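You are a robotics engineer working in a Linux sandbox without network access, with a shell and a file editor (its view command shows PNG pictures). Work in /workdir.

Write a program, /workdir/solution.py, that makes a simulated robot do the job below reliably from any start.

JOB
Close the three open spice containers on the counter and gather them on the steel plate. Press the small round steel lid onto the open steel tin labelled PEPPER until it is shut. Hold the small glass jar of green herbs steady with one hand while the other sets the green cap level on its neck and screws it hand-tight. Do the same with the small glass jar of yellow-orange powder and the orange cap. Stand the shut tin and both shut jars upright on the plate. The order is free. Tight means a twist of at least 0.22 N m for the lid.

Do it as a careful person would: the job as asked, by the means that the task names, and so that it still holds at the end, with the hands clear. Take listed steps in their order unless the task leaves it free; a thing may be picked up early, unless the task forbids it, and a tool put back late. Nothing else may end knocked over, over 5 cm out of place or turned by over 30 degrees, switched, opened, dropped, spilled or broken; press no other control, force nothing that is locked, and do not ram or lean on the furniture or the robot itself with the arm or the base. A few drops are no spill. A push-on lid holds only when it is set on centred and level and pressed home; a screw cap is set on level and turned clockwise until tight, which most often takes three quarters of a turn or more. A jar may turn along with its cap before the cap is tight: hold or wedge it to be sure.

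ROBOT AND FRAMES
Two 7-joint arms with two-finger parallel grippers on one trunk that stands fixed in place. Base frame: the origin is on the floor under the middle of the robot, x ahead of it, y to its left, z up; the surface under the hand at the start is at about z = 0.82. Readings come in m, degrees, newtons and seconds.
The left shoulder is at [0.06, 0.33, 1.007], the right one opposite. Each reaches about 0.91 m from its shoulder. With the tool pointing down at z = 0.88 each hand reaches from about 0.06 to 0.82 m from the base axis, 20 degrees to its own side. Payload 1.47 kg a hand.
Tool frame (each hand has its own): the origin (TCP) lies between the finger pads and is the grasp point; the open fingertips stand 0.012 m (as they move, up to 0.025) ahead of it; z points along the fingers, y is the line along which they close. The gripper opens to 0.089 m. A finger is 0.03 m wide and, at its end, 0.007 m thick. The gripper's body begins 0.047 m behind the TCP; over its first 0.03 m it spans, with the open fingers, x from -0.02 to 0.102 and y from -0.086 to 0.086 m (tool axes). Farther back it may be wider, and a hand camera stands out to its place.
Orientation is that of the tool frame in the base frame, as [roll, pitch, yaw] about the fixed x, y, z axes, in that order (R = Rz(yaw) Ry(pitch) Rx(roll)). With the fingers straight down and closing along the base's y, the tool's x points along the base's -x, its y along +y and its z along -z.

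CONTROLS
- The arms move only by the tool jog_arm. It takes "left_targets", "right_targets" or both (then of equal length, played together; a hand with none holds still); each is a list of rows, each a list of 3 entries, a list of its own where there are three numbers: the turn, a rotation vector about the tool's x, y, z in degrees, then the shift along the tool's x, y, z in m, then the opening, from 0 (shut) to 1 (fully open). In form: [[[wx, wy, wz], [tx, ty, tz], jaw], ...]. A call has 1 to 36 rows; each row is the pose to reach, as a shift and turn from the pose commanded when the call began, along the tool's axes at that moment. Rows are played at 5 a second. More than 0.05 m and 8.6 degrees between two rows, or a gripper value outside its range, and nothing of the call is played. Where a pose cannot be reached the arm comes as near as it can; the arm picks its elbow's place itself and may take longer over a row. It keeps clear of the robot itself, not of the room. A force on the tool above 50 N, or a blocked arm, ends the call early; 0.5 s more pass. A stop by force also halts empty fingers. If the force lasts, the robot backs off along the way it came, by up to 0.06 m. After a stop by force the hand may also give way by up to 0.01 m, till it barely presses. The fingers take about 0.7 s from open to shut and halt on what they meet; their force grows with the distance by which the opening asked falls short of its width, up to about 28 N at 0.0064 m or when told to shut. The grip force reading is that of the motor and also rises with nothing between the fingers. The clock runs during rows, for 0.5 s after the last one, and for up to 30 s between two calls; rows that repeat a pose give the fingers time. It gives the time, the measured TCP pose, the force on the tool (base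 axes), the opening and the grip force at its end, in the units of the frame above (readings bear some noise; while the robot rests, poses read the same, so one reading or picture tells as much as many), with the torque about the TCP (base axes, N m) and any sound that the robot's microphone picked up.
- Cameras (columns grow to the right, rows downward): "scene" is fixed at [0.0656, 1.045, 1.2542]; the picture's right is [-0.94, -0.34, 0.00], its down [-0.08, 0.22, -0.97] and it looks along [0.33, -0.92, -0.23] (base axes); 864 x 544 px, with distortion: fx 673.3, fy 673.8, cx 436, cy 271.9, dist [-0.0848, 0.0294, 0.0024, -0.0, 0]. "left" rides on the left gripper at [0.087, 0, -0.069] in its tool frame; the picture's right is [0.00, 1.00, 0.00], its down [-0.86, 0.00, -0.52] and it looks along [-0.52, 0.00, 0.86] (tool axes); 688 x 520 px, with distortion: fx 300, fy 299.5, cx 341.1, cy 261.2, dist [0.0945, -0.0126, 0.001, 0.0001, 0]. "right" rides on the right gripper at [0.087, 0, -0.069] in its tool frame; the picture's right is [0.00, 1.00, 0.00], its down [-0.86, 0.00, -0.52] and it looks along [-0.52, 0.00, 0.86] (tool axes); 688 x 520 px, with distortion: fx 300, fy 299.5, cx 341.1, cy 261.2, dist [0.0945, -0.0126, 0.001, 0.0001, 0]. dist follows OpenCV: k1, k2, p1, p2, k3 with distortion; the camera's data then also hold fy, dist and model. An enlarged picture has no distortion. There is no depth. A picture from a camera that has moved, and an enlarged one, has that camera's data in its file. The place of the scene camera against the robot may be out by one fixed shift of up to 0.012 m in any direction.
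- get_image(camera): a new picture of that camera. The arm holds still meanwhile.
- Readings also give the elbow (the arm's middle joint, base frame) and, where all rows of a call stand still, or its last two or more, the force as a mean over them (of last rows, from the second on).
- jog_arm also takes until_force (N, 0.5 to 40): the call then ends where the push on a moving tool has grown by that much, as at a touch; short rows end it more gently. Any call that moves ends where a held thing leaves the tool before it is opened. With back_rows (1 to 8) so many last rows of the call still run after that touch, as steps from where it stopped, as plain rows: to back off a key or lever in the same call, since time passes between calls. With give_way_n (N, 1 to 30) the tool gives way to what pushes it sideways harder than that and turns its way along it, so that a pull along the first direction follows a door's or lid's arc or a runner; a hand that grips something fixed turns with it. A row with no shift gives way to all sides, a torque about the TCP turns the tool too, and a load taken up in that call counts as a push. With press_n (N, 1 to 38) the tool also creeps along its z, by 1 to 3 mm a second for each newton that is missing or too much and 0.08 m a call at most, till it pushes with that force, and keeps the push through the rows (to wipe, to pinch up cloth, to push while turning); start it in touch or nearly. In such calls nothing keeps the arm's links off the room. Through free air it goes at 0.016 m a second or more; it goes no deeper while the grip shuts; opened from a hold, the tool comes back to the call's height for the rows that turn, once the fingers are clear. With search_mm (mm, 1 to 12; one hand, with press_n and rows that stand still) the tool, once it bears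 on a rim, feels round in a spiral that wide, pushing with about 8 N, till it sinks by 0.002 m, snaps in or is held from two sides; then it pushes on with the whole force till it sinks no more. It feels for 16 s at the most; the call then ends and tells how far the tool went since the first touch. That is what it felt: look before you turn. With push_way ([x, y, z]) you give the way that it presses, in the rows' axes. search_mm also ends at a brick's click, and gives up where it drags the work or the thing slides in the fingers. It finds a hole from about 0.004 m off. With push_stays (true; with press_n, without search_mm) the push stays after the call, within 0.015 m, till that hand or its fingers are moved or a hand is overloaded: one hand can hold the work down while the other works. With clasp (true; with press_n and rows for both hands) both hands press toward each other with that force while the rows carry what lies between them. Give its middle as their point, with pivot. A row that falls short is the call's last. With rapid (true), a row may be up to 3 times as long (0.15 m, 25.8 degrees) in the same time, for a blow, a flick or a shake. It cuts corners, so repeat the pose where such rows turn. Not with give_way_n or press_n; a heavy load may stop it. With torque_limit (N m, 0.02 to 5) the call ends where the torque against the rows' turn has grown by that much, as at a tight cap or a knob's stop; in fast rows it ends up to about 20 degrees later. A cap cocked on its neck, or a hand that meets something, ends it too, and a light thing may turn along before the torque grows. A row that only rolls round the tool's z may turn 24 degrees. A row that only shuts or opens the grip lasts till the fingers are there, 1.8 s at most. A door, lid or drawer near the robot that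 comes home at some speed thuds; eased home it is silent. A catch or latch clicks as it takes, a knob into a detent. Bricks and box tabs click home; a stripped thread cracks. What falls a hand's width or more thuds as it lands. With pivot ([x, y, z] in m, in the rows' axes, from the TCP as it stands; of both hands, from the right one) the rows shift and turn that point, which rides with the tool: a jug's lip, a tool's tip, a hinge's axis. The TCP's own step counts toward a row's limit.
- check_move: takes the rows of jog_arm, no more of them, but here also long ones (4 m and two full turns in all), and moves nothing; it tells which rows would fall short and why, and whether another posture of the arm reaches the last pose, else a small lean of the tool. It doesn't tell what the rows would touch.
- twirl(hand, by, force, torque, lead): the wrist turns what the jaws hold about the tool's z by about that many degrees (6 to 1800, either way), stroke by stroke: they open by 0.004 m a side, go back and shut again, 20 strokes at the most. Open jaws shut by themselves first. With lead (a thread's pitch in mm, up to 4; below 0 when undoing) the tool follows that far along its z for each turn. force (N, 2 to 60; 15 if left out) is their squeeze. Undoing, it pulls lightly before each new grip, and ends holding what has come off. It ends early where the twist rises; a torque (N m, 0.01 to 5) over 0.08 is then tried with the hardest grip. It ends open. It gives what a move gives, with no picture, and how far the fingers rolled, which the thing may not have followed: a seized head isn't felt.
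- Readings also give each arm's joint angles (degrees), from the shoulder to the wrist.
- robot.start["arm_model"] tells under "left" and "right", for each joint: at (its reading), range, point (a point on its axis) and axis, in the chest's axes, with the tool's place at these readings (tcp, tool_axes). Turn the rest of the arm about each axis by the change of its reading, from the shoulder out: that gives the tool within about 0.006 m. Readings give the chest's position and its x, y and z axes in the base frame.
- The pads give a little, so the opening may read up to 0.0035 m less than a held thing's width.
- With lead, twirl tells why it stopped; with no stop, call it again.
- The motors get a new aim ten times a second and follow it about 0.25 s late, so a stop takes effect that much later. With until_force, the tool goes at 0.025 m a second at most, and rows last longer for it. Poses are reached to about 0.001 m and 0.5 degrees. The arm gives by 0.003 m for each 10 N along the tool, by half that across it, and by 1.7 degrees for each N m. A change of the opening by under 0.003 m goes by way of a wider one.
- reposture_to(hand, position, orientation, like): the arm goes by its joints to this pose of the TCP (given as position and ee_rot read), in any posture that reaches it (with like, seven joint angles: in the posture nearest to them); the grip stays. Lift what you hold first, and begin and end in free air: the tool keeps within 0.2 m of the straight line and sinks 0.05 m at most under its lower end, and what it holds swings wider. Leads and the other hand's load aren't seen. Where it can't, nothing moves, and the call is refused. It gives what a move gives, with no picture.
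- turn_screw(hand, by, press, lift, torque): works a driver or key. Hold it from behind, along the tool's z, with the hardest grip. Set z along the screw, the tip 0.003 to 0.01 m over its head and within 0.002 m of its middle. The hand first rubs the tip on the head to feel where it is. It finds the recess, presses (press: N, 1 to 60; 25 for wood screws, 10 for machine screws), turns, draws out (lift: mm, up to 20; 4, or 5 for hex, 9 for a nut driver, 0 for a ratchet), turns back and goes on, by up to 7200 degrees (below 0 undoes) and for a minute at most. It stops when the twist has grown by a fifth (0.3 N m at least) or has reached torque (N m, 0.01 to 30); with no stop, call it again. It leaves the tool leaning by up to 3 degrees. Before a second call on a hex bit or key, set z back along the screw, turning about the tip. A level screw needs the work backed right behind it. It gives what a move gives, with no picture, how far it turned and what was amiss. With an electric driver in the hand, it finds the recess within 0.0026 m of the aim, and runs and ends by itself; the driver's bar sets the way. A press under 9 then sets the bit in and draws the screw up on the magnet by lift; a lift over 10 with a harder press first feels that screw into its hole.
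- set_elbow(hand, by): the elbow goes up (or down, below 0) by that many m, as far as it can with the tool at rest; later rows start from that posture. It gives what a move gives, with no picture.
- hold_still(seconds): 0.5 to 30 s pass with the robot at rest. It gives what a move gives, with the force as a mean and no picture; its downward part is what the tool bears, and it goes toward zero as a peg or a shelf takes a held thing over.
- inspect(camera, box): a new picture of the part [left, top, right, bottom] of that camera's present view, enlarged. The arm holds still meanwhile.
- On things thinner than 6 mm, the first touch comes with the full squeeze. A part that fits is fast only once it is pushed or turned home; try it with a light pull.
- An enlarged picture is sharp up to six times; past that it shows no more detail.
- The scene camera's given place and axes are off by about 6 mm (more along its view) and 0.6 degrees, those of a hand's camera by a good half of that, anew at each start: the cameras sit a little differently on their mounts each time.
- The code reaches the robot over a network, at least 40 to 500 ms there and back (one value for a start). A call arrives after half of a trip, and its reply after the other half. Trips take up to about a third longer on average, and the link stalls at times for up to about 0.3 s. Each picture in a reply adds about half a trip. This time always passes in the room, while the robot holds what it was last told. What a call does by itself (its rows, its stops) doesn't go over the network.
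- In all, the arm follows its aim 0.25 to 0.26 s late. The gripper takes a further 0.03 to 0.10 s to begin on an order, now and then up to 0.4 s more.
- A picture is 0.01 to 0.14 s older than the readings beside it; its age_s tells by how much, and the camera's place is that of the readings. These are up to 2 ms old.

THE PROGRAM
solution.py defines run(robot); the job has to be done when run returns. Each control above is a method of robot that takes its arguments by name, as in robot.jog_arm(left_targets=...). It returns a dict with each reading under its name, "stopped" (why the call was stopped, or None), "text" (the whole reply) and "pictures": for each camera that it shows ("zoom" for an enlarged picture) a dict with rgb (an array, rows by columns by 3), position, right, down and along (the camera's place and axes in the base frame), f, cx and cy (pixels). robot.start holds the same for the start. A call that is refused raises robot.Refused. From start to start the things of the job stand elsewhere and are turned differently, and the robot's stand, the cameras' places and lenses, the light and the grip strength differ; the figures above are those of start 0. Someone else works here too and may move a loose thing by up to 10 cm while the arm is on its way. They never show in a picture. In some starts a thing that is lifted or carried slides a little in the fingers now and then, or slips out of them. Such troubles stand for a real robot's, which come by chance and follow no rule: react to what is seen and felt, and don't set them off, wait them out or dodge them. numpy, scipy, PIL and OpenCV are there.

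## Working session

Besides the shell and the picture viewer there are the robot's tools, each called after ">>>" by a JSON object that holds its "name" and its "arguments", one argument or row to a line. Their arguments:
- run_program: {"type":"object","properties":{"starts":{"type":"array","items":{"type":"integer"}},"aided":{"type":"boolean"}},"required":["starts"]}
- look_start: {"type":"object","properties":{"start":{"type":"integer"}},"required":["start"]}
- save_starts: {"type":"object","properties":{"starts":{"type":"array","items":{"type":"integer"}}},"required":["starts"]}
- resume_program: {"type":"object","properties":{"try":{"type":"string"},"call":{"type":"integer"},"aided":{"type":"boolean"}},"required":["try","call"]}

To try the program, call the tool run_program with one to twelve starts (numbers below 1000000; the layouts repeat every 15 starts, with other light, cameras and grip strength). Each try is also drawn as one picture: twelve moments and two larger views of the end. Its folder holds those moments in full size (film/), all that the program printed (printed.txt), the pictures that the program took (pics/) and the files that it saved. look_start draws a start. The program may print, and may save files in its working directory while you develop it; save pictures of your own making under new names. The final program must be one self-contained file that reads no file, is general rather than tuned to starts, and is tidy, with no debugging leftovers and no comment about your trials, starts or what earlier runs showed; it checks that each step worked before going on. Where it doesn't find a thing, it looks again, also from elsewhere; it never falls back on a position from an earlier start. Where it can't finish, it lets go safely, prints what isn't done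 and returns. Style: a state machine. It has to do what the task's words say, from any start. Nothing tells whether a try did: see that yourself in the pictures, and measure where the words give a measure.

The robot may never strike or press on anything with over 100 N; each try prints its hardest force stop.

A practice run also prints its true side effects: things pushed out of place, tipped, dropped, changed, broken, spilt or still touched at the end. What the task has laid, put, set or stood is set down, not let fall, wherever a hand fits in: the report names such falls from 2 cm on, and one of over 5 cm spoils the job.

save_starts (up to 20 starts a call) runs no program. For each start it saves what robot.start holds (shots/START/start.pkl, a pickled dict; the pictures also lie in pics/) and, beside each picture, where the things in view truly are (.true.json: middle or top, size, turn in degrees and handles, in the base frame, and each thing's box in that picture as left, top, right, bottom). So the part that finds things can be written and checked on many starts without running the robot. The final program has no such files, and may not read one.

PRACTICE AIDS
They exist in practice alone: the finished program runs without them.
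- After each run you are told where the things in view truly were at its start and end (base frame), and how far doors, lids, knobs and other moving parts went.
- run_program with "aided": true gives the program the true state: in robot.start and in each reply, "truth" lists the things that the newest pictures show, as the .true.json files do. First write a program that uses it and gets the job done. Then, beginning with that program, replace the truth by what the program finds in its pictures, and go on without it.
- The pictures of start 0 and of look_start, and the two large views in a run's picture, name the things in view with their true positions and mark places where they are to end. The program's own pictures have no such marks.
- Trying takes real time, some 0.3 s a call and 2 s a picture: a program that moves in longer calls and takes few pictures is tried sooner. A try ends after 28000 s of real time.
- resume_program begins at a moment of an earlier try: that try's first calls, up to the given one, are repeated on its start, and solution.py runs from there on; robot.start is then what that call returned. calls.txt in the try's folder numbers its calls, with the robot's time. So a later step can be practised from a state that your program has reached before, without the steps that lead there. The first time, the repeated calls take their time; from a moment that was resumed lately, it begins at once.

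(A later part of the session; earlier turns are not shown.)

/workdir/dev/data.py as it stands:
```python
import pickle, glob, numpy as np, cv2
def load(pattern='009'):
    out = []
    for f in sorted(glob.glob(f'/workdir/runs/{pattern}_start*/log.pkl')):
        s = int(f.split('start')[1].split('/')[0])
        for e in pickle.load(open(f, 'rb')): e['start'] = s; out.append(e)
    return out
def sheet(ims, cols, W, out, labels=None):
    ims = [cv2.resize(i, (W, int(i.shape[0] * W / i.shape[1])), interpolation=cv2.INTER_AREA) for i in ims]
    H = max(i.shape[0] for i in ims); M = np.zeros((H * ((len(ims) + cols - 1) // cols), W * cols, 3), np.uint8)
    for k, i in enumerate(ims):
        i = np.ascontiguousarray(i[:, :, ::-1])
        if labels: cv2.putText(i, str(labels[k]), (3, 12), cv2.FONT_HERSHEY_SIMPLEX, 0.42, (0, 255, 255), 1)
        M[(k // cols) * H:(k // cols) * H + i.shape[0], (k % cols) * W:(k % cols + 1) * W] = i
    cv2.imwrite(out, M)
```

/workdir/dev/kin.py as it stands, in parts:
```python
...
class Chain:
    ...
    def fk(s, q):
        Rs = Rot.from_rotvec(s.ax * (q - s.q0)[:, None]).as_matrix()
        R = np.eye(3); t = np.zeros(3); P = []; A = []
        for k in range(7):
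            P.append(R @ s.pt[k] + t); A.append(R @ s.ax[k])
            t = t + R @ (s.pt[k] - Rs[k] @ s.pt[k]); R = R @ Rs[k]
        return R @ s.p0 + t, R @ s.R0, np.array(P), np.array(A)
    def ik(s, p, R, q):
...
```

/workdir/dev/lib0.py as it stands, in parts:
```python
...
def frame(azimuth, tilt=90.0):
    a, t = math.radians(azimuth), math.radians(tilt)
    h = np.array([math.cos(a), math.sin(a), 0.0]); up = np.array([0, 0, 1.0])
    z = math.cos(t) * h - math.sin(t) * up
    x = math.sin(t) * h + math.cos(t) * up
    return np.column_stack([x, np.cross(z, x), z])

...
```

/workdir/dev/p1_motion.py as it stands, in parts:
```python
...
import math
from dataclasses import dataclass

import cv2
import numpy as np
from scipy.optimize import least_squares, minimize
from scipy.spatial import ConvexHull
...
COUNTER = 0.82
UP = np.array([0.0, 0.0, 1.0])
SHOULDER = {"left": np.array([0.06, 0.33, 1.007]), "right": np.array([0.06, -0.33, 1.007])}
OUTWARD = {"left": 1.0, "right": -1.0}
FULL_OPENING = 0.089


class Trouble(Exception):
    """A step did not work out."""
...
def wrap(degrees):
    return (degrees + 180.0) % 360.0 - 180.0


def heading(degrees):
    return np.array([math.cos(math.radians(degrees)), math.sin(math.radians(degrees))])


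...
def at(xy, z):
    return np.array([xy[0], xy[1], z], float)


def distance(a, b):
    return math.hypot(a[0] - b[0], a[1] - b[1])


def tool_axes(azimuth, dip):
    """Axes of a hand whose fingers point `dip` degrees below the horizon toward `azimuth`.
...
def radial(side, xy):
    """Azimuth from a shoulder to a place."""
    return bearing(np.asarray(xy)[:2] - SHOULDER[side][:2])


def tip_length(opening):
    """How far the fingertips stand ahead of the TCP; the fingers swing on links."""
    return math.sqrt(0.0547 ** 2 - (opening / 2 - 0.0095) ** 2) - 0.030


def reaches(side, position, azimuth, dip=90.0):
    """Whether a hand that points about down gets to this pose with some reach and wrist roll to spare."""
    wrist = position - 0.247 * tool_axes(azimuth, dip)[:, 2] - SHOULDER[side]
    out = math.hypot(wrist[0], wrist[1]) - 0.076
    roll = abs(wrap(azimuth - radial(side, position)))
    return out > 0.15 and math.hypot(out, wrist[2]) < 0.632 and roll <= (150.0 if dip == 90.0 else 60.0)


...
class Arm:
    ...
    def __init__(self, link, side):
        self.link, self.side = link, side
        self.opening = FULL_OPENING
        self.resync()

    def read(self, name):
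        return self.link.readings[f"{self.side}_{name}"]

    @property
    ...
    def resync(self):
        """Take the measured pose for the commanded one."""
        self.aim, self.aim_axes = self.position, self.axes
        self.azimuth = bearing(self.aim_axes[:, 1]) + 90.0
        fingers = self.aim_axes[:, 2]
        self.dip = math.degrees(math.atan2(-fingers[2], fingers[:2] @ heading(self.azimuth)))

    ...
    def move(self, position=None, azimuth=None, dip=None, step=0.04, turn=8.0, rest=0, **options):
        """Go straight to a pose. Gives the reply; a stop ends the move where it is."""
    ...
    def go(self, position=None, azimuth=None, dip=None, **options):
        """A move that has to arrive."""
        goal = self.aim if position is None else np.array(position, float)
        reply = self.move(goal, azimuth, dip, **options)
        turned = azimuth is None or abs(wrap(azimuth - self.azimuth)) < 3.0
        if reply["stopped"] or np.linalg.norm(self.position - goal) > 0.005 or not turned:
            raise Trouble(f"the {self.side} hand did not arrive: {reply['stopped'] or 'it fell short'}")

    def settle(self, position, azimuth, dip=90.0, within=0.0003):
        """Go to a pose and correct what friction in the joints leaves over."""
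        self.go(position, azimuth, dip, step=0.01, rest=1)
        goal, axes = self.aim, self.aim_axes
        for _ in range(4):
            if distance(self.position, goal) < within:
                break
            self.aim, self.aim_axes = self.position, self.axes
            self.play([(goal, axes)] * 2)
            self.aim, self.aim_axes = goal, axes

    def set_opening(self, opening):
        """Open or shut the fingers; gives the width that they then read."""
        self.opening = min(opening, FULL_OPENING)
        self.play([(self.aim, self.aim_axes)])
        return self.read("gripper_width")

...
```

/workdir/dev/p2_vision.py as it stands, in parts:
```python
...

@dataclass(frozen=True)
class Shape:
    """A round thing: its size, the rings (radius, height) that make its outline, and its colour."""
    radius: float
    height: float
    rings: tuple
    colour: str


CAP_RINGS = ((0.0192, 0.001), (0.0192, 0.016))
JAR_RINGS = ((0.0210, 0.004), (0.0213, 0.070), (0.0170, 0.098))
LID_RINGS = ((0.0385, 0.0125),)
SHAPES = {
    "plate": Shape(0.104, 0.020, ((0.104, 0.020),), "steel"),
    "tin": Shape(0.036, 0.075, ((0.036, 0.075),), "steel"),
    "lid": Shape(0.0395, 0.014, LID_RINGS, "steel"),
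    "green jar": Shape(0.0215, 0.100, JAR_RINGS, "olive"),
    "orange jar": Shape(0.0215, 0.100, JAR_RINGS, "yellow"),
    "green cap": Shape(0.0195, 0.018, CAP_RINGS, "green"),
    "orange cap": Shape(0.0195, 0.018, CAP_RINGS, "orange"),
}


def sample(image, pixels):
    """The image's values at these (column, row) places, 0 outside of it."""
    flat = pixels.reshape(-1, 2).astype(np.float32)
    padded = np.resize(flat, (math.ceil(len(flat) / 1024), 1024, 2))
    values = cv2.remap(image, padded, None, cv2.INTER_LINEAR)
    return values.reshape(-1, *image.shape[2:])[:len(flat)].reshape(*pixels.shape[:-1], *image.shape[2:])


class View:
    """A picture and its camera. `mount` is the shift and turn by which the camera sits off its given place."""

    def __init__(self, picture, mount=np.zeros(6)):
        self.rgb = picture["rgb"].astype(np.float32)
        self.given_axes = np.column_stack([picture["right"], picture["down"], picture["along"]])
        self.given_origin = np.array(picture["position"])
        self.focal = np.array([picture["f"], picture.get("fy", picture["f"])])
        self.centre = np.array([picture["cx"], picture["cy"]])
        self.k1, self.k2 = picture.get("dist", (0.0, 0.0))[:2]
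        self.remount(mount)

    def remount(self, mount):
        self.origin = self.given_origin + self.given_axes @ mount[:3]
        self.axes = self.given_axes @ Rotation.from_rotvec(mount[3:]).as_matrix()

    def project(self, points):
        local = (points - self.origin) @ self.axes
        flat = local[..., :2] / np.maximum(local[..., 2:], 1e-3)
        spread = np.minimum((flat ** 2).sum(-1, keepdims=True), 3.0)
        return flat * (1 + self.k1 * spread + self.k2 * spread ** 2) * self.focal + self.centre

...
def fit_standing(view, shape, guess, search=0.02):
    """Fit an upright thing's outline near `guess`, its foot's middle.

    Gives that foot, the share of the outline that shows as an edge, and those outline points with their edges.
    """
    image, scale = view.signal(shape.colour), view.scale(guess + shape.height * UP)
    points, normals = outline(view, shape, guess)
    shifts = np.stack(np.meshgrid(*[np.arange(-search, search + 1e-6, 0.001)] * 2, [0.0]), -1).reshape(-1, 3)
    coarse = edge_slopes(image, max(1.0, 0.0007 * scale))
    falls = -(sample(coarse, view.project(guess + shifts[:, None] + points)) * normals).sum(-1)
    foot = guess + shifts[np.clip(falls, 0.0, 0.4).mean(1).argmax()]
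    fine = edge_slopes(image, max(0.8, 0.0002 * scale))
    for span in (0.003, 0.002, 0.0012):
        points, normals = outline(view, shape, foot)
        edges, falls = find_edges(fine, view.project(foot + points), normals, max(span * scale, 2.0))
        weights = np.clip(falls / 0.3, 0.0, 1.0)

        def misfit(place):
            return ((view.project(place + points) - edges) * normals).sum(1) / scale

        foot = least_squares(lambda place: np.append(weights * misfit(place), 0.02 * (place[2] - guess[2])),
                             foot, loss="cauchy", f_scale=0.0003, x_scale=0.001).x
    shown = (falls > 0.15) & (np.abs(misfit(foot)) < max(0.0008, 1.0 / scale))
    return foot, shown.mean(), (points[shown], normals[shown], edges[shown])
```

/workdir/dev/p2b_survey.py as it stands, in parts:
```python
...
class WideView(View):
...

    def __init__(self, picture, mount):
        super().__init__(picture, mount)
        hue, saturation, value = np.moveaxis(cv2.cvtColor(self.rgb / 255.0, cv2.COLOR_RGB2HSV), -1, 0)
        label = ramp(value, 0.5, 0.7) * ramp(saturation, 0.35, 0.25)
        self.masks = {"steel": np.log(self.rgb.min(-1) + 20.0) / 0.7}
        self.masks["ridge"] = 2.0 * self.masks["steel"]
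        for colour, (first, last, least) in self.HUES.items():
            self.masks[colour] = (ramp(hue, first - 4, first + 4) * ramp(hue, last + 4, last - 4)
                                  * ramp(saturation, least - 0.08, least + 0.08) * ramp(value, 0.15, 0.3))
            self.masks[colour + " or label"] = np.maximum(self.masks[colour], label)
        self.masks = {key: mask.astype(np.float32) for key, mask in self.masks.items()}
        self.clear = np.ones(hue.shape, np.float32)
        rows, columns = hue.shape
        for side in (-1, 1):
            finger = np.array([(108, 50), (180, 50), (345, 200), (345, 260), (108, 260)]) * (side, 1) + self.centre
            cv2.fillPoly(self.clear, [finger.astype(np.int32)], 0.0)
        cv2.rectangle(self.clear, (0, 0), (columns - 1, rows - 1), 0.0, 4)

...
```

```bash
cd /workdir && python -c "
import pickle, numpy as np
st = pickle.load(open('shots/0/start.pkl','rb'))
print(st.keys())
print(st['text'][:3000])
np.set_printoptions(precision=4, suppress=True)
for s in ('left','right'):
    for k,v in st['arm_model'][s].items(): print(s, k, np.round(np.array(v),4).tolist())
"; cat shots/0/pics/000_right.true.json | head -c 2500
```

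```text
dict_keys(['stopped', 'text', 'time_s', 'left_position', 'left_ee_rot', 'left_force', 'left_ft_torque', 'left_gripper_width', 'left_grip_force', 'left_joint angles', 'left_elbow', 'right_position', 'right_ee_rot', 'right_force', 'right_ft_torque', 'right_gripper_width', 'right_grip_force', 'right_joint angles', 'right_elbow', 'chest position', 'chest axes', 'pictures', 'arm_model'])
time_s: 0.0
left_position: [0.3539, 0.1669, 1.1644]
left_ee_rot: [180.0, 0.0, 180.0]
left_force: [-1.0, -0.5, 0.3]
left_ft_torque: [-0.04, 0.03, 0.0]
left_gripper_width: 0.0891
left_grip_force: 0.0
left_joint angles: [46.0, -24.7, -11.9, 107.5, -5.0, 96.7, -145.5]
left_elbow: [0.0159, 0.3908, 1.2938]
right_position: [0.3663, -0.1383, 1.179]
right_ee_rot: [-180.0, 0.0, 180.0]
right_force: [0.1, 0.5, -0.6]
right_ft_torque: [-0.01, -0.01, 0.03]
right_gripper_width: 0.089
right_grip_force: 0.0
right_joint angles: [57.7, -19.9, -19.1, 100.4, -6.5, 98.4, -141.2]
right_elbow: [0.0489, -0.3807, 1.3015]
chest position: [0.0002, -0.0, 1.007]
chest axes: [[1.0, -0.0002, 0.0], [0.0002, 1.0, 0.0], [0.0, 0.0, 1.0]]
left at [45.97, -24.75, -11.93, 107.53, -5.0, 96.73, -145.48]
left range [[-175.0, 175.0], [-116.0, 118.0], [-175.0, 175.0], [-3.0, 181.0], [-175.0, 175.0], [-95.0, 178.0], [-175.0, 175.0]]
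left point [[0.06, 0.33, 0.0], [0.06, 0.33, 0.0], [-0.0253, 0.4182, 0.2661], [0.015, 0.3922, 0.2876], [0.2916, 0.2101, 0.4044], [0.2916, 0.2101, 0.4044], [0.3542, 0.167, 0.3074]]
left axis [[0.0, 0.0, -1.0], [0.7189, 0.6951, 0.0], [0.291, -0.301, -0.9082], [0.573, 0.815, -0.0865], [-0.8182, 0.5628, -0.1171], [0.5667, 0.8239, 0.0001], [0.0, -0.0001, 1.0]]
{"time_s": 0.0, "things": [{"name": "pepper tin", "centre": [0.429, 0.116, 0.857], "size": [0.072, 0.072, 0.075], "yaw": 174.0, "tilt": 0, "foot_top_z": [0.82, 0.895], "box": [490, 169, 583, 243]}, {"name": "steel dinner plate", "centre": [0.692, 0.041, 0.83], "size": [0.208, 0.208, 0.02], "yaw": -3.0, "tilt": 0, "foot_top_z": [0.82, 0.84], "box": [380, 291, 498, 377]}, {"name": "spice jar", "centre": [0.434, -0.005, 0.87], "size": [0.043, 0.043, 0.1], "yaw": 179.0, "tilt": 0, "foot_top_z": [0.82, 0.92], "box": [415, 186, 466, 242]}, {"name": "spice jar", "centre": [0.443, -0.289, 0.87], "size": [0.043, 0.043, 0.1], "yaw": -103.0, "tilt": 0, "foot_top_z": [0.82, 0.92], "box": [198, 193, 252, 249]}, {"name": "pepper tin lid", "centre": [0.5, 0.27, 0.827], "size": [0.079, 0.079, 0.014], "yaw": -90.0, "tilt": 0, "foot_top_z": [0.82, 0.834], "box": [579, 215, 648, 265]}, {"name": "lid", "centre": [0.58, -0.17, 0.829], "size": [0.039, 0.039, 0.018], "yaw": -90.0, "tilt": 0, "foot_top_z": [0.82, 0.838], "box": [310, 273, 333, 296]}, {"name": "lid", "centre": [0.55, 0.03, 0.829], "size": [0.039, 0.039, 0.018], "yaw": -90.0, "tilt": 0, "foot_top_z": [0.82, 0.838], "box": [428, 257, 455, 282]}]}Traceback (most recent call last):
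    return bound(*args, **kwds)
numpy._core._exceptions._UFuncOutputCastingError: Cannot cast ufunc 'multiply' output from dtype('float64') to dtype('bool') with casting rule 'same_kind'

During handling of the above exception, another exception occurred:

Traceback (most recent call last):
  File "<string>", line 8, in <module>
    for k,v in st['arm_model'][s].items(): print(s, k, np.round(np.array(v),4).tolist())
                                                       ~~~~~~~~^^^^^^^^^^^^^^^
numpy._core._exceptions._UFuncOutputCastingError: Cannot cast ufunc 'multiply' output from dtype('float64') to dtype('bool') with casting rule 'same_kind'
```

```bash
cd /workdir/dev && cat > t_like.py <<'E'
from kin import *
st = pickle.load(open('/workdir/shots/0/start.pkl', 'rb'))
np.set_printoptions(precision=2, suppress=True, linewidth=200)
for side, sg in (('left', 1), ('right', -1)):
    c = Chain(st['arm_model'][side], np.array(st['chest position']))
    for p, az, dip in (((0.45, 0.2, 1.2), 0, 65), ((0.38, 0.48, 1.15), 0, 90), ((0.5, 0.1, 0.95), -28, 90), ((0.5, 0.3, 0.85), 0, 90)):
        rad = math.degrees(math.atan2(p[1] - 0.33, p[0] - 0.06))
        q = c.ik(np.array([p[0], sg * p[1], p[2]]), frame(sg * az, dip), np.radians([-rad, 0, 0, 110, 0, 70, 0]))
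        print(side, p, None if q is None else np.degrees(q).round())
c = Chain(st['arm_model']['left'], np.array(st['chest position']))
for far in (0.38, 0.45, 0.55, 0.65, 0.75, 0.8):
    for roll in (-30, -45, -60):
        rad = -45
        xy = np.array([0.06, 0.33]) + far * np.array([math.cos(math.radians(rad)), math.sin(math.radians(rad))])
        R = frame(rad + roll, 6)
        wr = np.linalg.norm((np.array([*xy, 0.88]) - 0.247 * R[:, 2])[:2] - [0.06, 0.33])
        q = c.ik(np.array([*xy, 0.88]), R, np.radians([-rad - 20, 30, 0, 120, 100, 65, -150]))
        if q is None: print(far, roll, round(wr, 2), None); continue
        _, _, P, A = c.fk(q)
        print(far, roll, round(wr, 2), np.degrees(q).round(), 'J6 in tool', R.T @ (P[5] - [*xy, 0.88]), 'z', P[5][2].round(3), 'elbow', P[3])
E
python t_like.py; cat ../runs/008_start11/calls.txt | tail -25 | cut -c1-200
```

```text
left (0.45, 0.2, 1.2) [ 17. -28.   4. 114.  -7.  71.  22.]
left (0.38, 0.48, 1.15) [-24. -22.  -1. 108.  -0.  93. -25.]
left (0.5, 0.1, 0.95) [ 28.   6.  -0. 113.   0.  61.  -0.]
left (0.5, 0.3, 0.85) [  4.   4.   0. 133.  -0.  43.   4.]
right (0.45, 0.2, 1.2) [ 17. -28.   4. 114.  -7.  71.  22.]
right (0.38, 0.48, 1.15) [-24. -22.  -1. 108.  -0.  93. -25.]
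right (0.5, 0.1, 0.95) [ 28.   6.   0. 113.  -0.  61.  -0.]
right (0.5, 0.3, 0.85) [  4.   4.   0. 133.  -0.  43.   4.]
0.38 -30 0.21 [  15.    0.   -3.  168.  116.   79. -169.] J6 in tool [ 0.07  0.01 -0.25] z 0.98 elbow [0.11 0.32 1.3 ]
0.38 -45 0.27 [  13.    7.   -6.  158.   96.   83. -165.] J6 in tool [ 0.07  0.02 -0.25] z 0.979 elbow [0.15 0.32 1.29]
0.38 -60 0.33 [  12.   15.   -6.  147.   80.   89. -162.] J6 in tool [ 0.07  0.02 -0.25] z 0.978 elbow [0.18 0.31 1.28]
0.45 -30 0.27 [  19.    8.    2.  157.  124.   75. -167.] J6 in tool [ 0.07  0.02 -0.25] z 0.98 elbow [0.15 0.3  1.29]
0.45 -45 0.33 [  17.   14.   -1.  147.  103.   80. -162.] J6 in tool [ 0.07  0.02 -0.25] z 0.978 elbow [0.18 0.3  1.28]
0.45 -60 0.39 [  16.   21.   -3.  136.   86.   86. -157.] J6 in tool [ 0.07  0.03 -0.25] z 0.975 elbow [0.21 0.29 1.26]
0.55 -30 0.36 [  23.   19.    5.  138.  129.   68. -164.] J6 in tool [ 0.07  0.02 -0.25] z 0.978 elbow [0.19 0.27 1.27]
0.55 -45 0.41 [  21.   25.    2.  130.  108.   74. -156.] J6 in tool [ 0.07  0.03 -0.25] z 0.975 elbow [0.22 0.27 1.25]
0.55 -60 0.48 [  20.   32.    0.  118.   91.   82. -150.] J6 in tool [ 0.07  0.04 -0.25] z 0.971 elbow [0.25 0.26 1.23]
0.65 -30 0.45 [  27.   32.    6.  118.  130.   60. -159.] J6 in tool [ 0.07  0.03 -0.25] z 0.976 elbow [0.23 0.23 1.23]
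0.65 -45 0.51 [  25.   37.    3.  109.  109.   68. -149.] J6 in tool [ 0.06  0.04 -0.25] z 0.97 elbow [0.26 0.24 1.21]
0.65 -60 0.57 [  23.   45.    2.   96.   92.   78. -140.] J6 in tool [ 0.06  0.05 -0.25] z 0.964 elbow [0.28 0.23 1.18]
0.75 -30 0.55 [  32.   46.    5.   93.  127.   52. -150.] J6 in tool [ 0.07  0.04 -0.25] z 0.972 elbow [0.27 0.2  1.17]
0.75 -45 0.6 [  29.   52.    3.   83.  107.   62. -138.] J6 in tool [ 0.06  0.05 -0.25] z 0.962 elbow [0.29 0.2  1.15]
0.75 -60 0.66 [  26.   62.    3.   65.   91.   75. -127.] J6 in tool [ 0.05  0.06 -0.25] z 0.951 elbow [0.31 0.2  1.1 ]
0.8 -30 0.6 [  34.   54.    5.   77.  124.   47. -144.] J6 in tool [ 0.06  0.04 -0.25] z 0.967 elbow [0.28 0.18 1.14]
0.8 -45 0.65 [  31.   62.    3.   65.  104.   59. -130.] J6 in tool [ 0.05  0.06 -0.25] z 0.954 elbow [0.3  0.18 1.1 ]
0.8 -60 0.71 [  29.   81.    1.   33.   89.   74. -113.] J6 in tool [ 0.03  0.07 -0.25] z 0.935 elbow [0.32 0.19 1.  ]
42 76.9 s jog_arm
43 78.0 s jog_arm
44 79.1 s jog_arm
45 79.2 s get_image
46 81.0 s jog_arm
47 92.0 s jog_arm
48 92.2 s get_image
49 93.4 s jog_arm
50 93.6 s get_image
51 94.5 s jog_arm
52 96.0 s jog_arm
53 98.7 s jog_arm
54 100.5 s jog_arm
55 102.2 s jog_arm
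56 103.9 s jog_arm
57 105.6 s jog_arm
58 107.3 s jog_arm
59 108.6 s jog_arm
60 108.8 s get_image
61 110.1 s jog_arm
62 112.4 s jog_arm
63 114.0 s jog_arm
64 115.7 s hold_still
65 117.9 s jog_arm
66 118.1 s get_image
```

View /workdir/runs/005_start11/film.png

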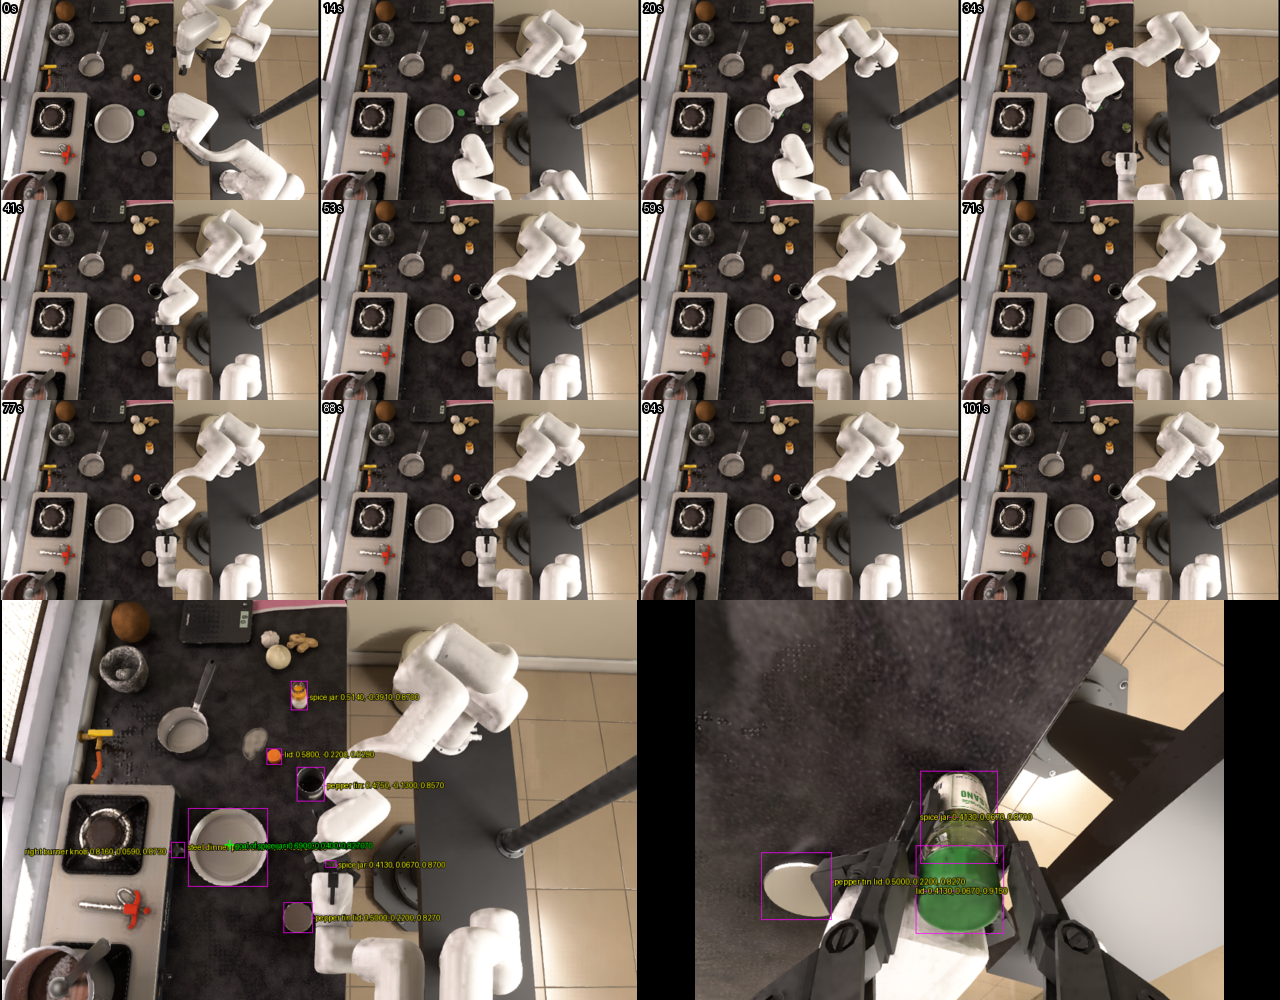

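```bash
cd /workdir/dev && cp p1_motion.py old_p1.py && cp p2_vision.py old_p2.py && cp p2b_survey.py old_p2b.py && python - <<'E'
s = open('p1_motion.py').read()
s = s.replace("from dataclasses import dataclass\n", "from dataclasses import dataclass\nfrom enum import Enum, auto\n")
s = s.replace("import least_squares, minimize", "import least_squares")
s = s.replace("FULL_OPENING = 0.089\n", """FULL_OPENING = 0.089
TRAVEL_HEIGHT = 1.0
DOWN = 90.0                                     # dip of a hand that points straight down
""")
s = s.replace("def reaches(side, position, azimuth, dip=90.0):", "def reaches(side, position, azimuth, dip=DOWN):").replace("(150.0 if dip == 90.0 else 60.0)", "(150.0 if dip == DOWN else 60.0)").replace("def settle(self, position, azimuth, dip=90.0, within=0.0003):", "def settle(self, position, within=0.0003):").replace("self.go(position, azimuth, dip, step=0.01, rest=1)", "self.go(position, step=0.01, rest=1)")
s = s.replace('''        self.opening = FULL_OPENING
        self.resync()
''', '''        self.opening = FULL_OPENING
        self.mount = None                       # how far its camera sits off its given place, in tool axes
        self.load = None                        # the thing that it carries
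        self.load_foot = None                   # the middle of that thing's foot, in tool axes
        self.resync()
''')
s = s.replace('''    def set_opening(self''', '''    def fly(self, position, azimuth, dip=DOWN):
        """Go to a pose by way of a height that clears everything on the counter."""
        if self.aim[2] < TRAVEL_HEIGHT - 0.005:
            self.go(at(self.aim, TRAVEL_HEIGHT))
        if position[2] < TRAVEL_HEIGHT:
            self.go(at(position, TRAVEL_HEIGHT), azimuth, dip)
        self.go(position, azimuth, dip, rest=1)

    def lower(self, z, force=4.0, step=0.004):
        """Go down to a height or to the first touch; tells whether it touched."""
        return bool(self.move(at(self.aim, z), step=step, until_force=force)["stopped"])

    def set_opening(self''')
open('p1_motion.py', 'w').write(s)

s = open('p2_vision.py').read()
a, b = s.index('@dataclass'), s.index('def sample')
s = s[:a] + '''@dataclass(frozen=True)
class Shape:
    """A round thing. Heights count from its foot."""
    radius: float
    height: float
    rings: tuple                                # the (radius, height) rings that make its outline
    colour: str
    grip: float = 0.0                           # height of the TCP when it is gripped from above
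    seat: float = 0.0                           # of a cover: its foot's height on the container


CAP_RINGS = ((0.0195, 0.001), (0.0195, 0.016))
JAR_RINGS = ((0.0213, 0.004), (0.0217, 0.070), (0.0173, 0.098))
SHAPES = {
    "plate": Shape(0.104, 0.020, ((0.104, 0.020),), "steel"),
    "green jar": Shape(0.0215, 0.100, JAR_RINGS, "olive", grip=0.073),
    "orange jar": Shape(0.0215, 0.100, JAR_RINGS, "yellow", grip=0.073),
    "tin": Shape(0.036, 0.075, ((0.036, 0.075),), "steel", grip=0.065),
    "lid": Shape(0.0395, 0.014, ((0.0379, 0.0125),), "steel", grip=0.018, seat=0.064),
    "green cap": Shape(0.0195, 0.018, CAP_RINGS, "green", grip=0.027, seat=0.086),
    "orange cap": Shape(0.0195, 0.018, CAP_RINGS, "orange", grip=0.027, seat=0.086),
}
COVERS = {"tin": "lid", "green jar": "green cap", "orange jar": "orange cap"}


''' + s[b:]
a, b = s.index('class View:'), s.index('    def project')
s = s[:a] + '''class View:
    """A picture and its camera, which sits off its given place by `shift`."""

    def __init__(self, picture, shift=0.0):
        self.rgb = picture["rgb"].astype(np.float32)
        self.axes = np.column_stack([picture["right"], picture["down"], picture["along"]])
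        self.origin = np.array(picture["position"]) + shift
        self.focal = np.array([picture["f"], picture.get("fy", picture["f"])])
        self.centre = np.array([picture["cx"], picture["cy"]])
        self.k1, self.k2 = picture.get("dist", (0.0, 0.0))[:2]

''' + s[b:]
s = s.replace('''    Gives that foot, the share of the outline that shows as an edge, and those outline points with their edges.
''', '''    Gives its place, how much higher than the guess its size makes it seem, and the share of its outline that shows.
''')
s = s.replace('''    return foot, shown.mean(), (points[shown], normals[shown], edges[shown])
''', '''    sight = foot + points[:, 2].mean() * UP - view.origin
    rise = foot[2] - guess[2]
    return (foot - sight * rise / sight[2])[:2], rise, shown.mean()
''')
open('p2_vision.py', 'w').write(s)
s = open('p2b_survey.py').read()
s = s.replace('''    def __init__(self, picture, mount):
        super().__init__(picture, mount)''', '''    def __init__(self, picture, shift=0.0):
        super().__init__(picture, shift)''')
open('p2b_survey.py', 'w').write(s)
E
cat > p3_plan.py <<'E'


# ---------------------------------------------------------------- the things and the room between them

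PLATE_FLOOR = COUNTER + 0.004
SLOTS = {"tin": (0.036, 0.0), "green jar": (0.049, -130.0), "orange jar": (0.049, 130.0)}
LEANING = 68.0                                  # dip of a hand that leans out to reach farther
LIFT = 0.035                                    # how high a container is carried
HOLD_HEIGHT, HOLD_DIP, HOLD_RUN = COUNTER + 0.059, 6.0, 0.08
LEAST_GAP, EASY_GAP = 0.006, 0.025


class Thing:
    """What is known about one of the things of the job."""

    def __init__(self, name):
        self.name, self.shape = name, SHAPES[name]
        self.xy, self.floor = None, COUNTER
        self.cover = None                       # the lid or cap that sits on it
        self.shut = False
        self.misses = []                        # places where a close look did not show it

    @property
    def radius(self):
        return max(self.shape.radius, self.cover.shape.radius if self.cover else 0.0)

    @property
    def face(self):
        """What shows of it from above: that part's name and the height of its foot."""
        return (self.cover.name, self.floor + self.cover.shape.seat) if self.cover else (self.name, self.floor)

    @property
    def top(self):
        name, foot = self.face
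        return foot + SHAPES[name].height

    @property
    def opening(self):
        """How wide the fingers go round it."""
        return min(2 * self.radius + 0.018, FULL_OPENING)


@dataclass(frozen=True)
class Carry:
    """How a thing gets to another place: the hand, its dip, and its azimuth at either end."""
    side: str
    dip: float
    first: float
    last: float
    merit: float


def block(*spans):
    """Points that fill a box."""
    lines = [np.linspace(first, last, math.ceil(abs(last - first) / 0.013) + 1) for first, last in spans]
    return np.stack(np.meshgrid(*lines), -1).reshape(-1, 3)


def hand_points(opening):
    """Points, in tool axes, on the body, camera, fingers and finger links of a hand."""
    half = opening / 2
    finger = np.concatenate([block((-0.016, 0.016), (half, half + 0.015), (-0.025, tip_length(opening))),
                             block((-0.016, 0.016), (half, half + 0.046), (-0.05, -0.025))])
    return np.concatenate([block((-0.028, 0.028), (-0.052, 0.052), (-0.045, -0.045)),
                           block((-0.038, 0.038), (-0.052, 0.052), (-0.075, -0.075)),
                           block((0.03, 0.112), (-0.016, 0.016), (-0.058, -0.058)),
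                           block((-0.062, -0.03), (-0.018, 0.018), (-0.078, -0.078)),
                           finger, finger * (1.0, -1.0, 1.0)])


def holder_points():
    """Points, in tool axes, that the level hand and its wrist pass on their way to a jar."""
    return np.concatenate([hand_points(FULL_OPENING),
                           block((-0.016, -0.016), (-0.09, 0.09), (-0.32 - HOLD_RUN, -0.025)),
                           block((0.0, 0.0), (0.09, 0.16), (-0.32 - HOLD_RUN, -0.18)),
                           block((-0.06, -0.06), (-0.025, 0.025), (-0.14 - HOLD_RUN, -0.075))])


def look_position(thing, xy, azimuth, dip):
    """Where the hand is when its camera looks at a thing from close by."""
    offset = (0.03, 0.0, 0.25) if thing.name == "plate" else (0.057, 0.0, 0.135)
    return at(xy, thing.top) - tool_axes(azimuth, dip) @ offset


def hold_position(xy, azimuth, back=0.0):
    return at(xy, HOLD_HEIGHT) - (0.006 + back) * tool_axes(azimuth, HOLD_DIP)[:, 2]


def stroke(xy, hold_azimuth):
    """The azimuths between which the right hand turns a cap, clear of the left hand's camera and of its own stop."""
    middle = radial("right", xy) + wrap(hold_azimuth - radial("right", xy))
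    return middle + 50.0, max(middle - 40.0, radial("right", xy) - 145.0)


class Layout:
    """The things on the counter, and where the hands find room among them."""

    def __init__(self):
        self.things = {name: Thing(name) for name in SHAPES}
        self.area = None                        # half planes round the part of the counter that the things stood on
        self.slot_turn = None

    def __getitem__(self, name):
        return self.things[name]

    @property
    def loose(self):
        """The things that stand by themselves."""
        covers = [thing.cover for thing in self.things.values()]
        return [thing for thing in self.things.values() if thing not in covers]

    def outside(self, xy):
        return (np.asarray(xy) @ self.area[:, :2].T + self.area[:, 2]).max(-1)

    def gap(self, points, *ignored):
        """The least distance of these points from the things."""
        others = [thing for thing in self.loose if thing not in ignored]
        beside = np.linalg.norm(points[:, None, :2] - [thing.xy for thing in others], axis=-1) - [thing.radius for thing in others]
        return np.maximum(beside, points[:, 2:] - [thing.top for thing in others]).min()

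    def grip(self, side, thing, foot=None, dip=DOWN):
        """The (merit, azimuth) of the best grip from above on a thing with its foot at this place, or None."""
        foot = at(thing.xy, thing.floor) if foot is None else foot
        position, points = foot + thing.shape.grip * UP, hand_points(thing.opening)
        options = []
        for roll in range(-140, 141, 10):
            azimuth = radial(side, foot) + roll
            if all(reaches(side, place, azimuth, dip) for place in (position + LIFT * UP, look_position(thing, foot, azimuth, dip))):
                placed = position + points @ tool_axes(azimuth, dip).T
                gap, overhang = self.gap(placed, thing), max(self.outside(placed[:, :2]).max(), 0.0)
                if gap >= LEAST_GAP:
                    options.append((min(gap, EASY_GAP) - 0.00004 * abs(roll) - 0.05 * overhang, azimuth))
        return max(options, default=None)

    def carry(self, thing, goal):
        """The best way to take a thing to where its foot is at `goal`, or None."""
        options = []
        for side in SHOULDER:
            for dip, cost in ((DOWN, 0.0), (LEANING, 0.01)):
                pick = self.grip(side, thing, dip=dip)
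                place = pick and self.grip(side, thing, goal, dip)
                if place:
                    options.append(Carry(side, dip, pick[1], place[1], min(pick[0], place[0]) - cost))
        return max(options, key=lambda option: option.merit, default=None)

    def route(self, thing, carry, goal):
        """The place by way of which a thing gets to `goal` low over the counter, or None. The hand turns on the first leg."""
        rim = np.array([at(thing.radius * heading(angle), -thing.shape.grip) for angle in range(0, 360, 20)])
        points, height = hand_points(2 * thing.radius), goal[2] + thing.shape.grip + LIFT
        last = carry.last

        def gap_at(xy, azimuth):
            position = at(xy, height)
            if not reaches(carry.side, position, azimuth, carry.dip):
                return -1.0
            return self.gap(position + np.concatenate([points @ tool_axes(azimuth, carry.dip).T, rim]), thing, self["plate"])

        def clear(first, second, azimuths):
            count = math.ceil(max(distance(first, second) / 0.015, abs(azimuths[1] - azimuths[0]) / 15.0)) + 1
            return all(gap_at(xy, azimuth) >= min(EASY_GAP, ends + 0.2 * min(distance(xy, thing.xy), distance(xy, goal)))
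                       for xy, azimuth in zip(np.linspace(first, second, count), np.linspace(*azimuths, count)))

        ends = min(gap_at(thing.xy, carry.first), gap_at(goal, last)) - 0.004
        ways = sorted([thing.xy, *self.grid(0.04)], key=lambda xy: distance(thing.xy, xy) + distance(xy, goal)
                      + 0.01 * distance(xy, (thing.xy + goal[:2]) / 2))
        return next((xy for xy in ways if clear(thing.xy, xy, (carry.first, last)) and clear(xy, goal[:2], (last, last))), None)

    def hold(self, jar):
        """The azimuth from which the left hand best holds a jar for the right hand, or None."""
        points, options = holder_points(), []
        for roll in range(-60, -29, 5):
            azimuth = radial("left", jar.xy) + roll
            first, last = stroke(jar.xy, azimuth)
            wrist = distance(hold_position(jar.xy, azimuth, 0.24), SHOULDER["left"])
            if 0.30 < wrist < 0.62 and first - last >= 45.0 and reaches("right", look_position(jar, jar.xy, first, DOWN), first):
                placed = hold_position(jar.xy, azimuth) + points @ tool_axes(azimuth, HOLD_DIP).T
                gap = self.gap(placed, jar, self[COVERS[jar.name]])
                if gap >= LEAST_GAP:
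                    options.append((min(gap, EASY_GAP) - 0.0002 * abs(roll + 45), azimuth))
        return max(options, default=(0.0, None))[1]

    def closing_side(self, container):
        """The hand that can close a container where the things now stand, or None."""
        cover = self[COVERS[container.name]]
        if container.name != "tin":
            return "right" if self.hold(container) is not None and (container.cover or self.grip("right", cover)) else None
        return next((side for side in SHOULDER if self.grip(side, container) and (container.cover or self.grip(side, cover))), None)

    def slot(self, container):
        """Where a container's foot goes on the plate."""
        def place(name, turn):
            radius, angle = SLOTS[name]
            return at(self["plate"].xy + radius * heading(turn + angle), PLATE_FLOOR)

        def served(turn):
            return all(any(self.grip(side, self[name], place(name, turn), dip) for side in SHOULDER for dip in (DOWN, LEANING))
                       for name in SLOTS)

        if all(self[name].floor == COUNTER for name in SLOTS):
            self.slot_turn = next(filter(served, (90.0, 60.0, 120.0, 30.0, 150.0, 0.0, 180.0)), 90.0)
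        return place(container.name, self.slot_turn)

    def workable(self, container):
        """Whether the next step with a container can be done where the things now stand."""
        return bool(self.carry(container, self.slot(container)) if container.shut else self.closing_side(container))

    def grid(self, spacing):
        places = np.stack(np.meshgrid(np.arange(0.3, 0.75, spacing), np.arange(-0.6, 0.55, spacing)), -1).reshape(-1, 2)
        return places[self.outside(places) < -0.005]

    def free_places(self, thing):
        """Places on the counter with room for a thing, the nearest first."""
        others = [other for other in self.loose if other is not thing]
        free = [xy for xy in self.grid(0.02)
                if all(distance(xy, other.xy) > thing.radius + other.radius + 0.03 for other in others)]
        return sorted(free, key=lambda xy: distance(xy, thing.xy))

    def better_place(self, thing, container):
        """The nearest place that a thing can be carried to so that `container` becomes workable, or None."""
        home = thing.xy
        for xy in self.free_places(thing):
            thing.xy = xy
            helps = self.workable(container)
            thing.xy = home
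            if helps and self.carry(thing, at(xy, COUNTER)):
                return xy
        return None
E
cat > t_plan.py <<'E'
import time, sys
exec(''.join(open(f).read() for f in ('p1_motion.py', 'p2_vision.py', 'p2b_survey.py', 'p3_plan.py')))
import pickle
L = pickle.load(open('layouts.pkl', 'rb'))
def play(P, say=print):
    W = Layout()
    for n, xy in P.items(): W[n].xy = np.array(xy, float)
    W.area = ConvexHull([t.xy for t in W.loose]).equations
    out = []
    for step in range(14):
        pending = [W[n] for n in COVERS if W[n].floor == COUNTER]
        if not pending: return True, out
        c = pending[0]
        if not W.workable(c):
            for t in [c] + [t for t in W.loose if t is not c and t.name != 'plate' and t.floor == COUNTER]:
                xy = W.better_place(t, c)
                if xy is not None:
                    k = W.carry(t, at(xy, COUNTER)); via = W.route(t, k, at(xy, COUNTER))
                    out.append(f'MOVE {t.name} {t.xy.round(2)}->{xy.round(2)} {k.side[0]}{k.dip:.0f} {"HIGH" if via is None else ""}'); t.xy = xy; break
            else: return False, out + ['stuck ' + c.name]
        elif not c.shut:
            h = W.hold(c) if c.name != 'tin' else None
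            g = W.grip(W.closing_side(c), W[COVERS[c.name]])
            out.append(f'{c.name[0]} close {g[0]*1000:.0f}' + (f' az {h:.0f} r {h - radial("left", c.xy):.0f}' if h else '')); c.cover = W[COVERS[c.name]]; c.shut = True
        else:
            s = W.slot(c); k = W.carry(c, s); via = W.route(c, k, s)
            out.append(f'{k.side[0]}{k.dip:.0f} m{k.merit*1000:.0f} ' + ('HIGH' if via is None else f'+{distance(c.xy, via) + distance(via, s) - distance(c.xy, s):.2f}')); c.xy = s[:2]; c.floor = PLATE_FLOOR
    return False, out
if __name__ == '__main__':
    for s in L:
        t0 = time.time(); ok, out = play(L[s]); print(s, ok, round(time.time() - t0, 1), ' | '.join(out))
E
python -c "
from wide import L
import pickle; pickle.dump(L, open('layouts.pkl','wb'))" && python t_plan.py
```

```text
0 True 0.3 t close 21 | l90 m19 +0.00 | g close 13 az -87 r -45 | l68 m1 +0.01 | o close 21 az -103 r -45 | r68 m-3 +0.00
1 True 0.3 t close 21 | l90 m19 +0.01 | g close 23 az -96 r -45 | l90 m16 +0.00 | o close 21 az -100 r -40 | r90 m11 +0.00
2 True 0.3 t close 21 | l90 m19 +0.02 | g close 24 az -94 r -45 | l68 m2 +0.00 | MOVE orange jar [ 0.39 -0.5 ]->[ 0.4 -0.4] r90  | o close 20 az -95 r -30 | r90 m10 +0.00
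3 True 0.2 t close 12 | l90 m19 +0.00 | g close 22 az -73 r -35 | l68 m3 +0.00 | o close 21 az -83 r -30 | r68 m-1 +0.00
4 True 0.3 t close 20 | l90 m19 +0.00 | g close 14 az -85 r -45 | l90 m16 +0.01 | o close 21 az -108 r -45 | r68 m-3 +0.00
5 True 0.3 t close 22 | l90 m20 +0.00 | g close 19 az -90 r -45 | l68 m1 +0.00 | MOVE orange jar [ 0.55 -0.38]->[ 0.54 -0.32] r90  | o close 21 az -84 r -30 | r90 m10 +0.00
6 True 0.3 t close 21 | l90 m19 +0.00 | g close 24 az -78 r -35 | l90 m16 +0.00 | o close 21 az -89 r -35 | r90 m11 +0.00
7 True 0.2 t close 17 | l90 m20 +0.00 | g close 23 az -83 r -35 | l68 m2 +0.00 | o close 20 az -90 r -30 | r90 m10 +0.00
8 True 0.4 t close 20 | l90 m19 +0.00 | g close 24 az -92 r -55 | l90 m18 +0.04 | MOVE orange jar [ 0.59 -0.33]->[ 0.58 -0.24] r90  | o close 6 az -78 r -30 | r90 m11 +0.00
9 True 0.3 t close 21 | l90 m19 +0.00 | g close 24 az -90 r -45 | l90 m16 +0.00 | o close 21 az -100 r -40 | r90 m11 +0.00
10 True 0.3 t close 20 | l90 m19 +0.00 | g close 17 az -80 r -40 | l68 m3 +0.00 | o close 20 az -104 r -45 | r68 m-2 +0.00
11 True 0.4 t close 21 | l90 m19 HIGH | g close 24 az -82 r -45 | l68 m1 +0.03 | MOVE orange jar [ 0.51 -0.39]->[ 0.52 -0.34] r90  | o close 20 az -86 r -30 | r90 m10 +0.00
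12 True 0.4 t close 19 | l90 m19 +0.00 | MOVE green jar [ 0.55 -0.14]->[ 0.54 -0.14] r90  | g close 24 az -74 r -30 | l68 m2 +0.00 | o close 20 az -99 r -45 | r90 m10 +0.00
13 True 0.3 t close 20 | l90 m19 +0.00 | g close 25 az -86 r -50 | l90 m16 +0.00 | o close 20 az -106 r -45 | l90 m9 +0.00
14 True 0.3 t close 12 | l90 m20 +0.00 | g close 17 az -86 r -45 | l90 m16 +0.01 | o close 18 az -97 r -45 | l90 m8 +0.00
```

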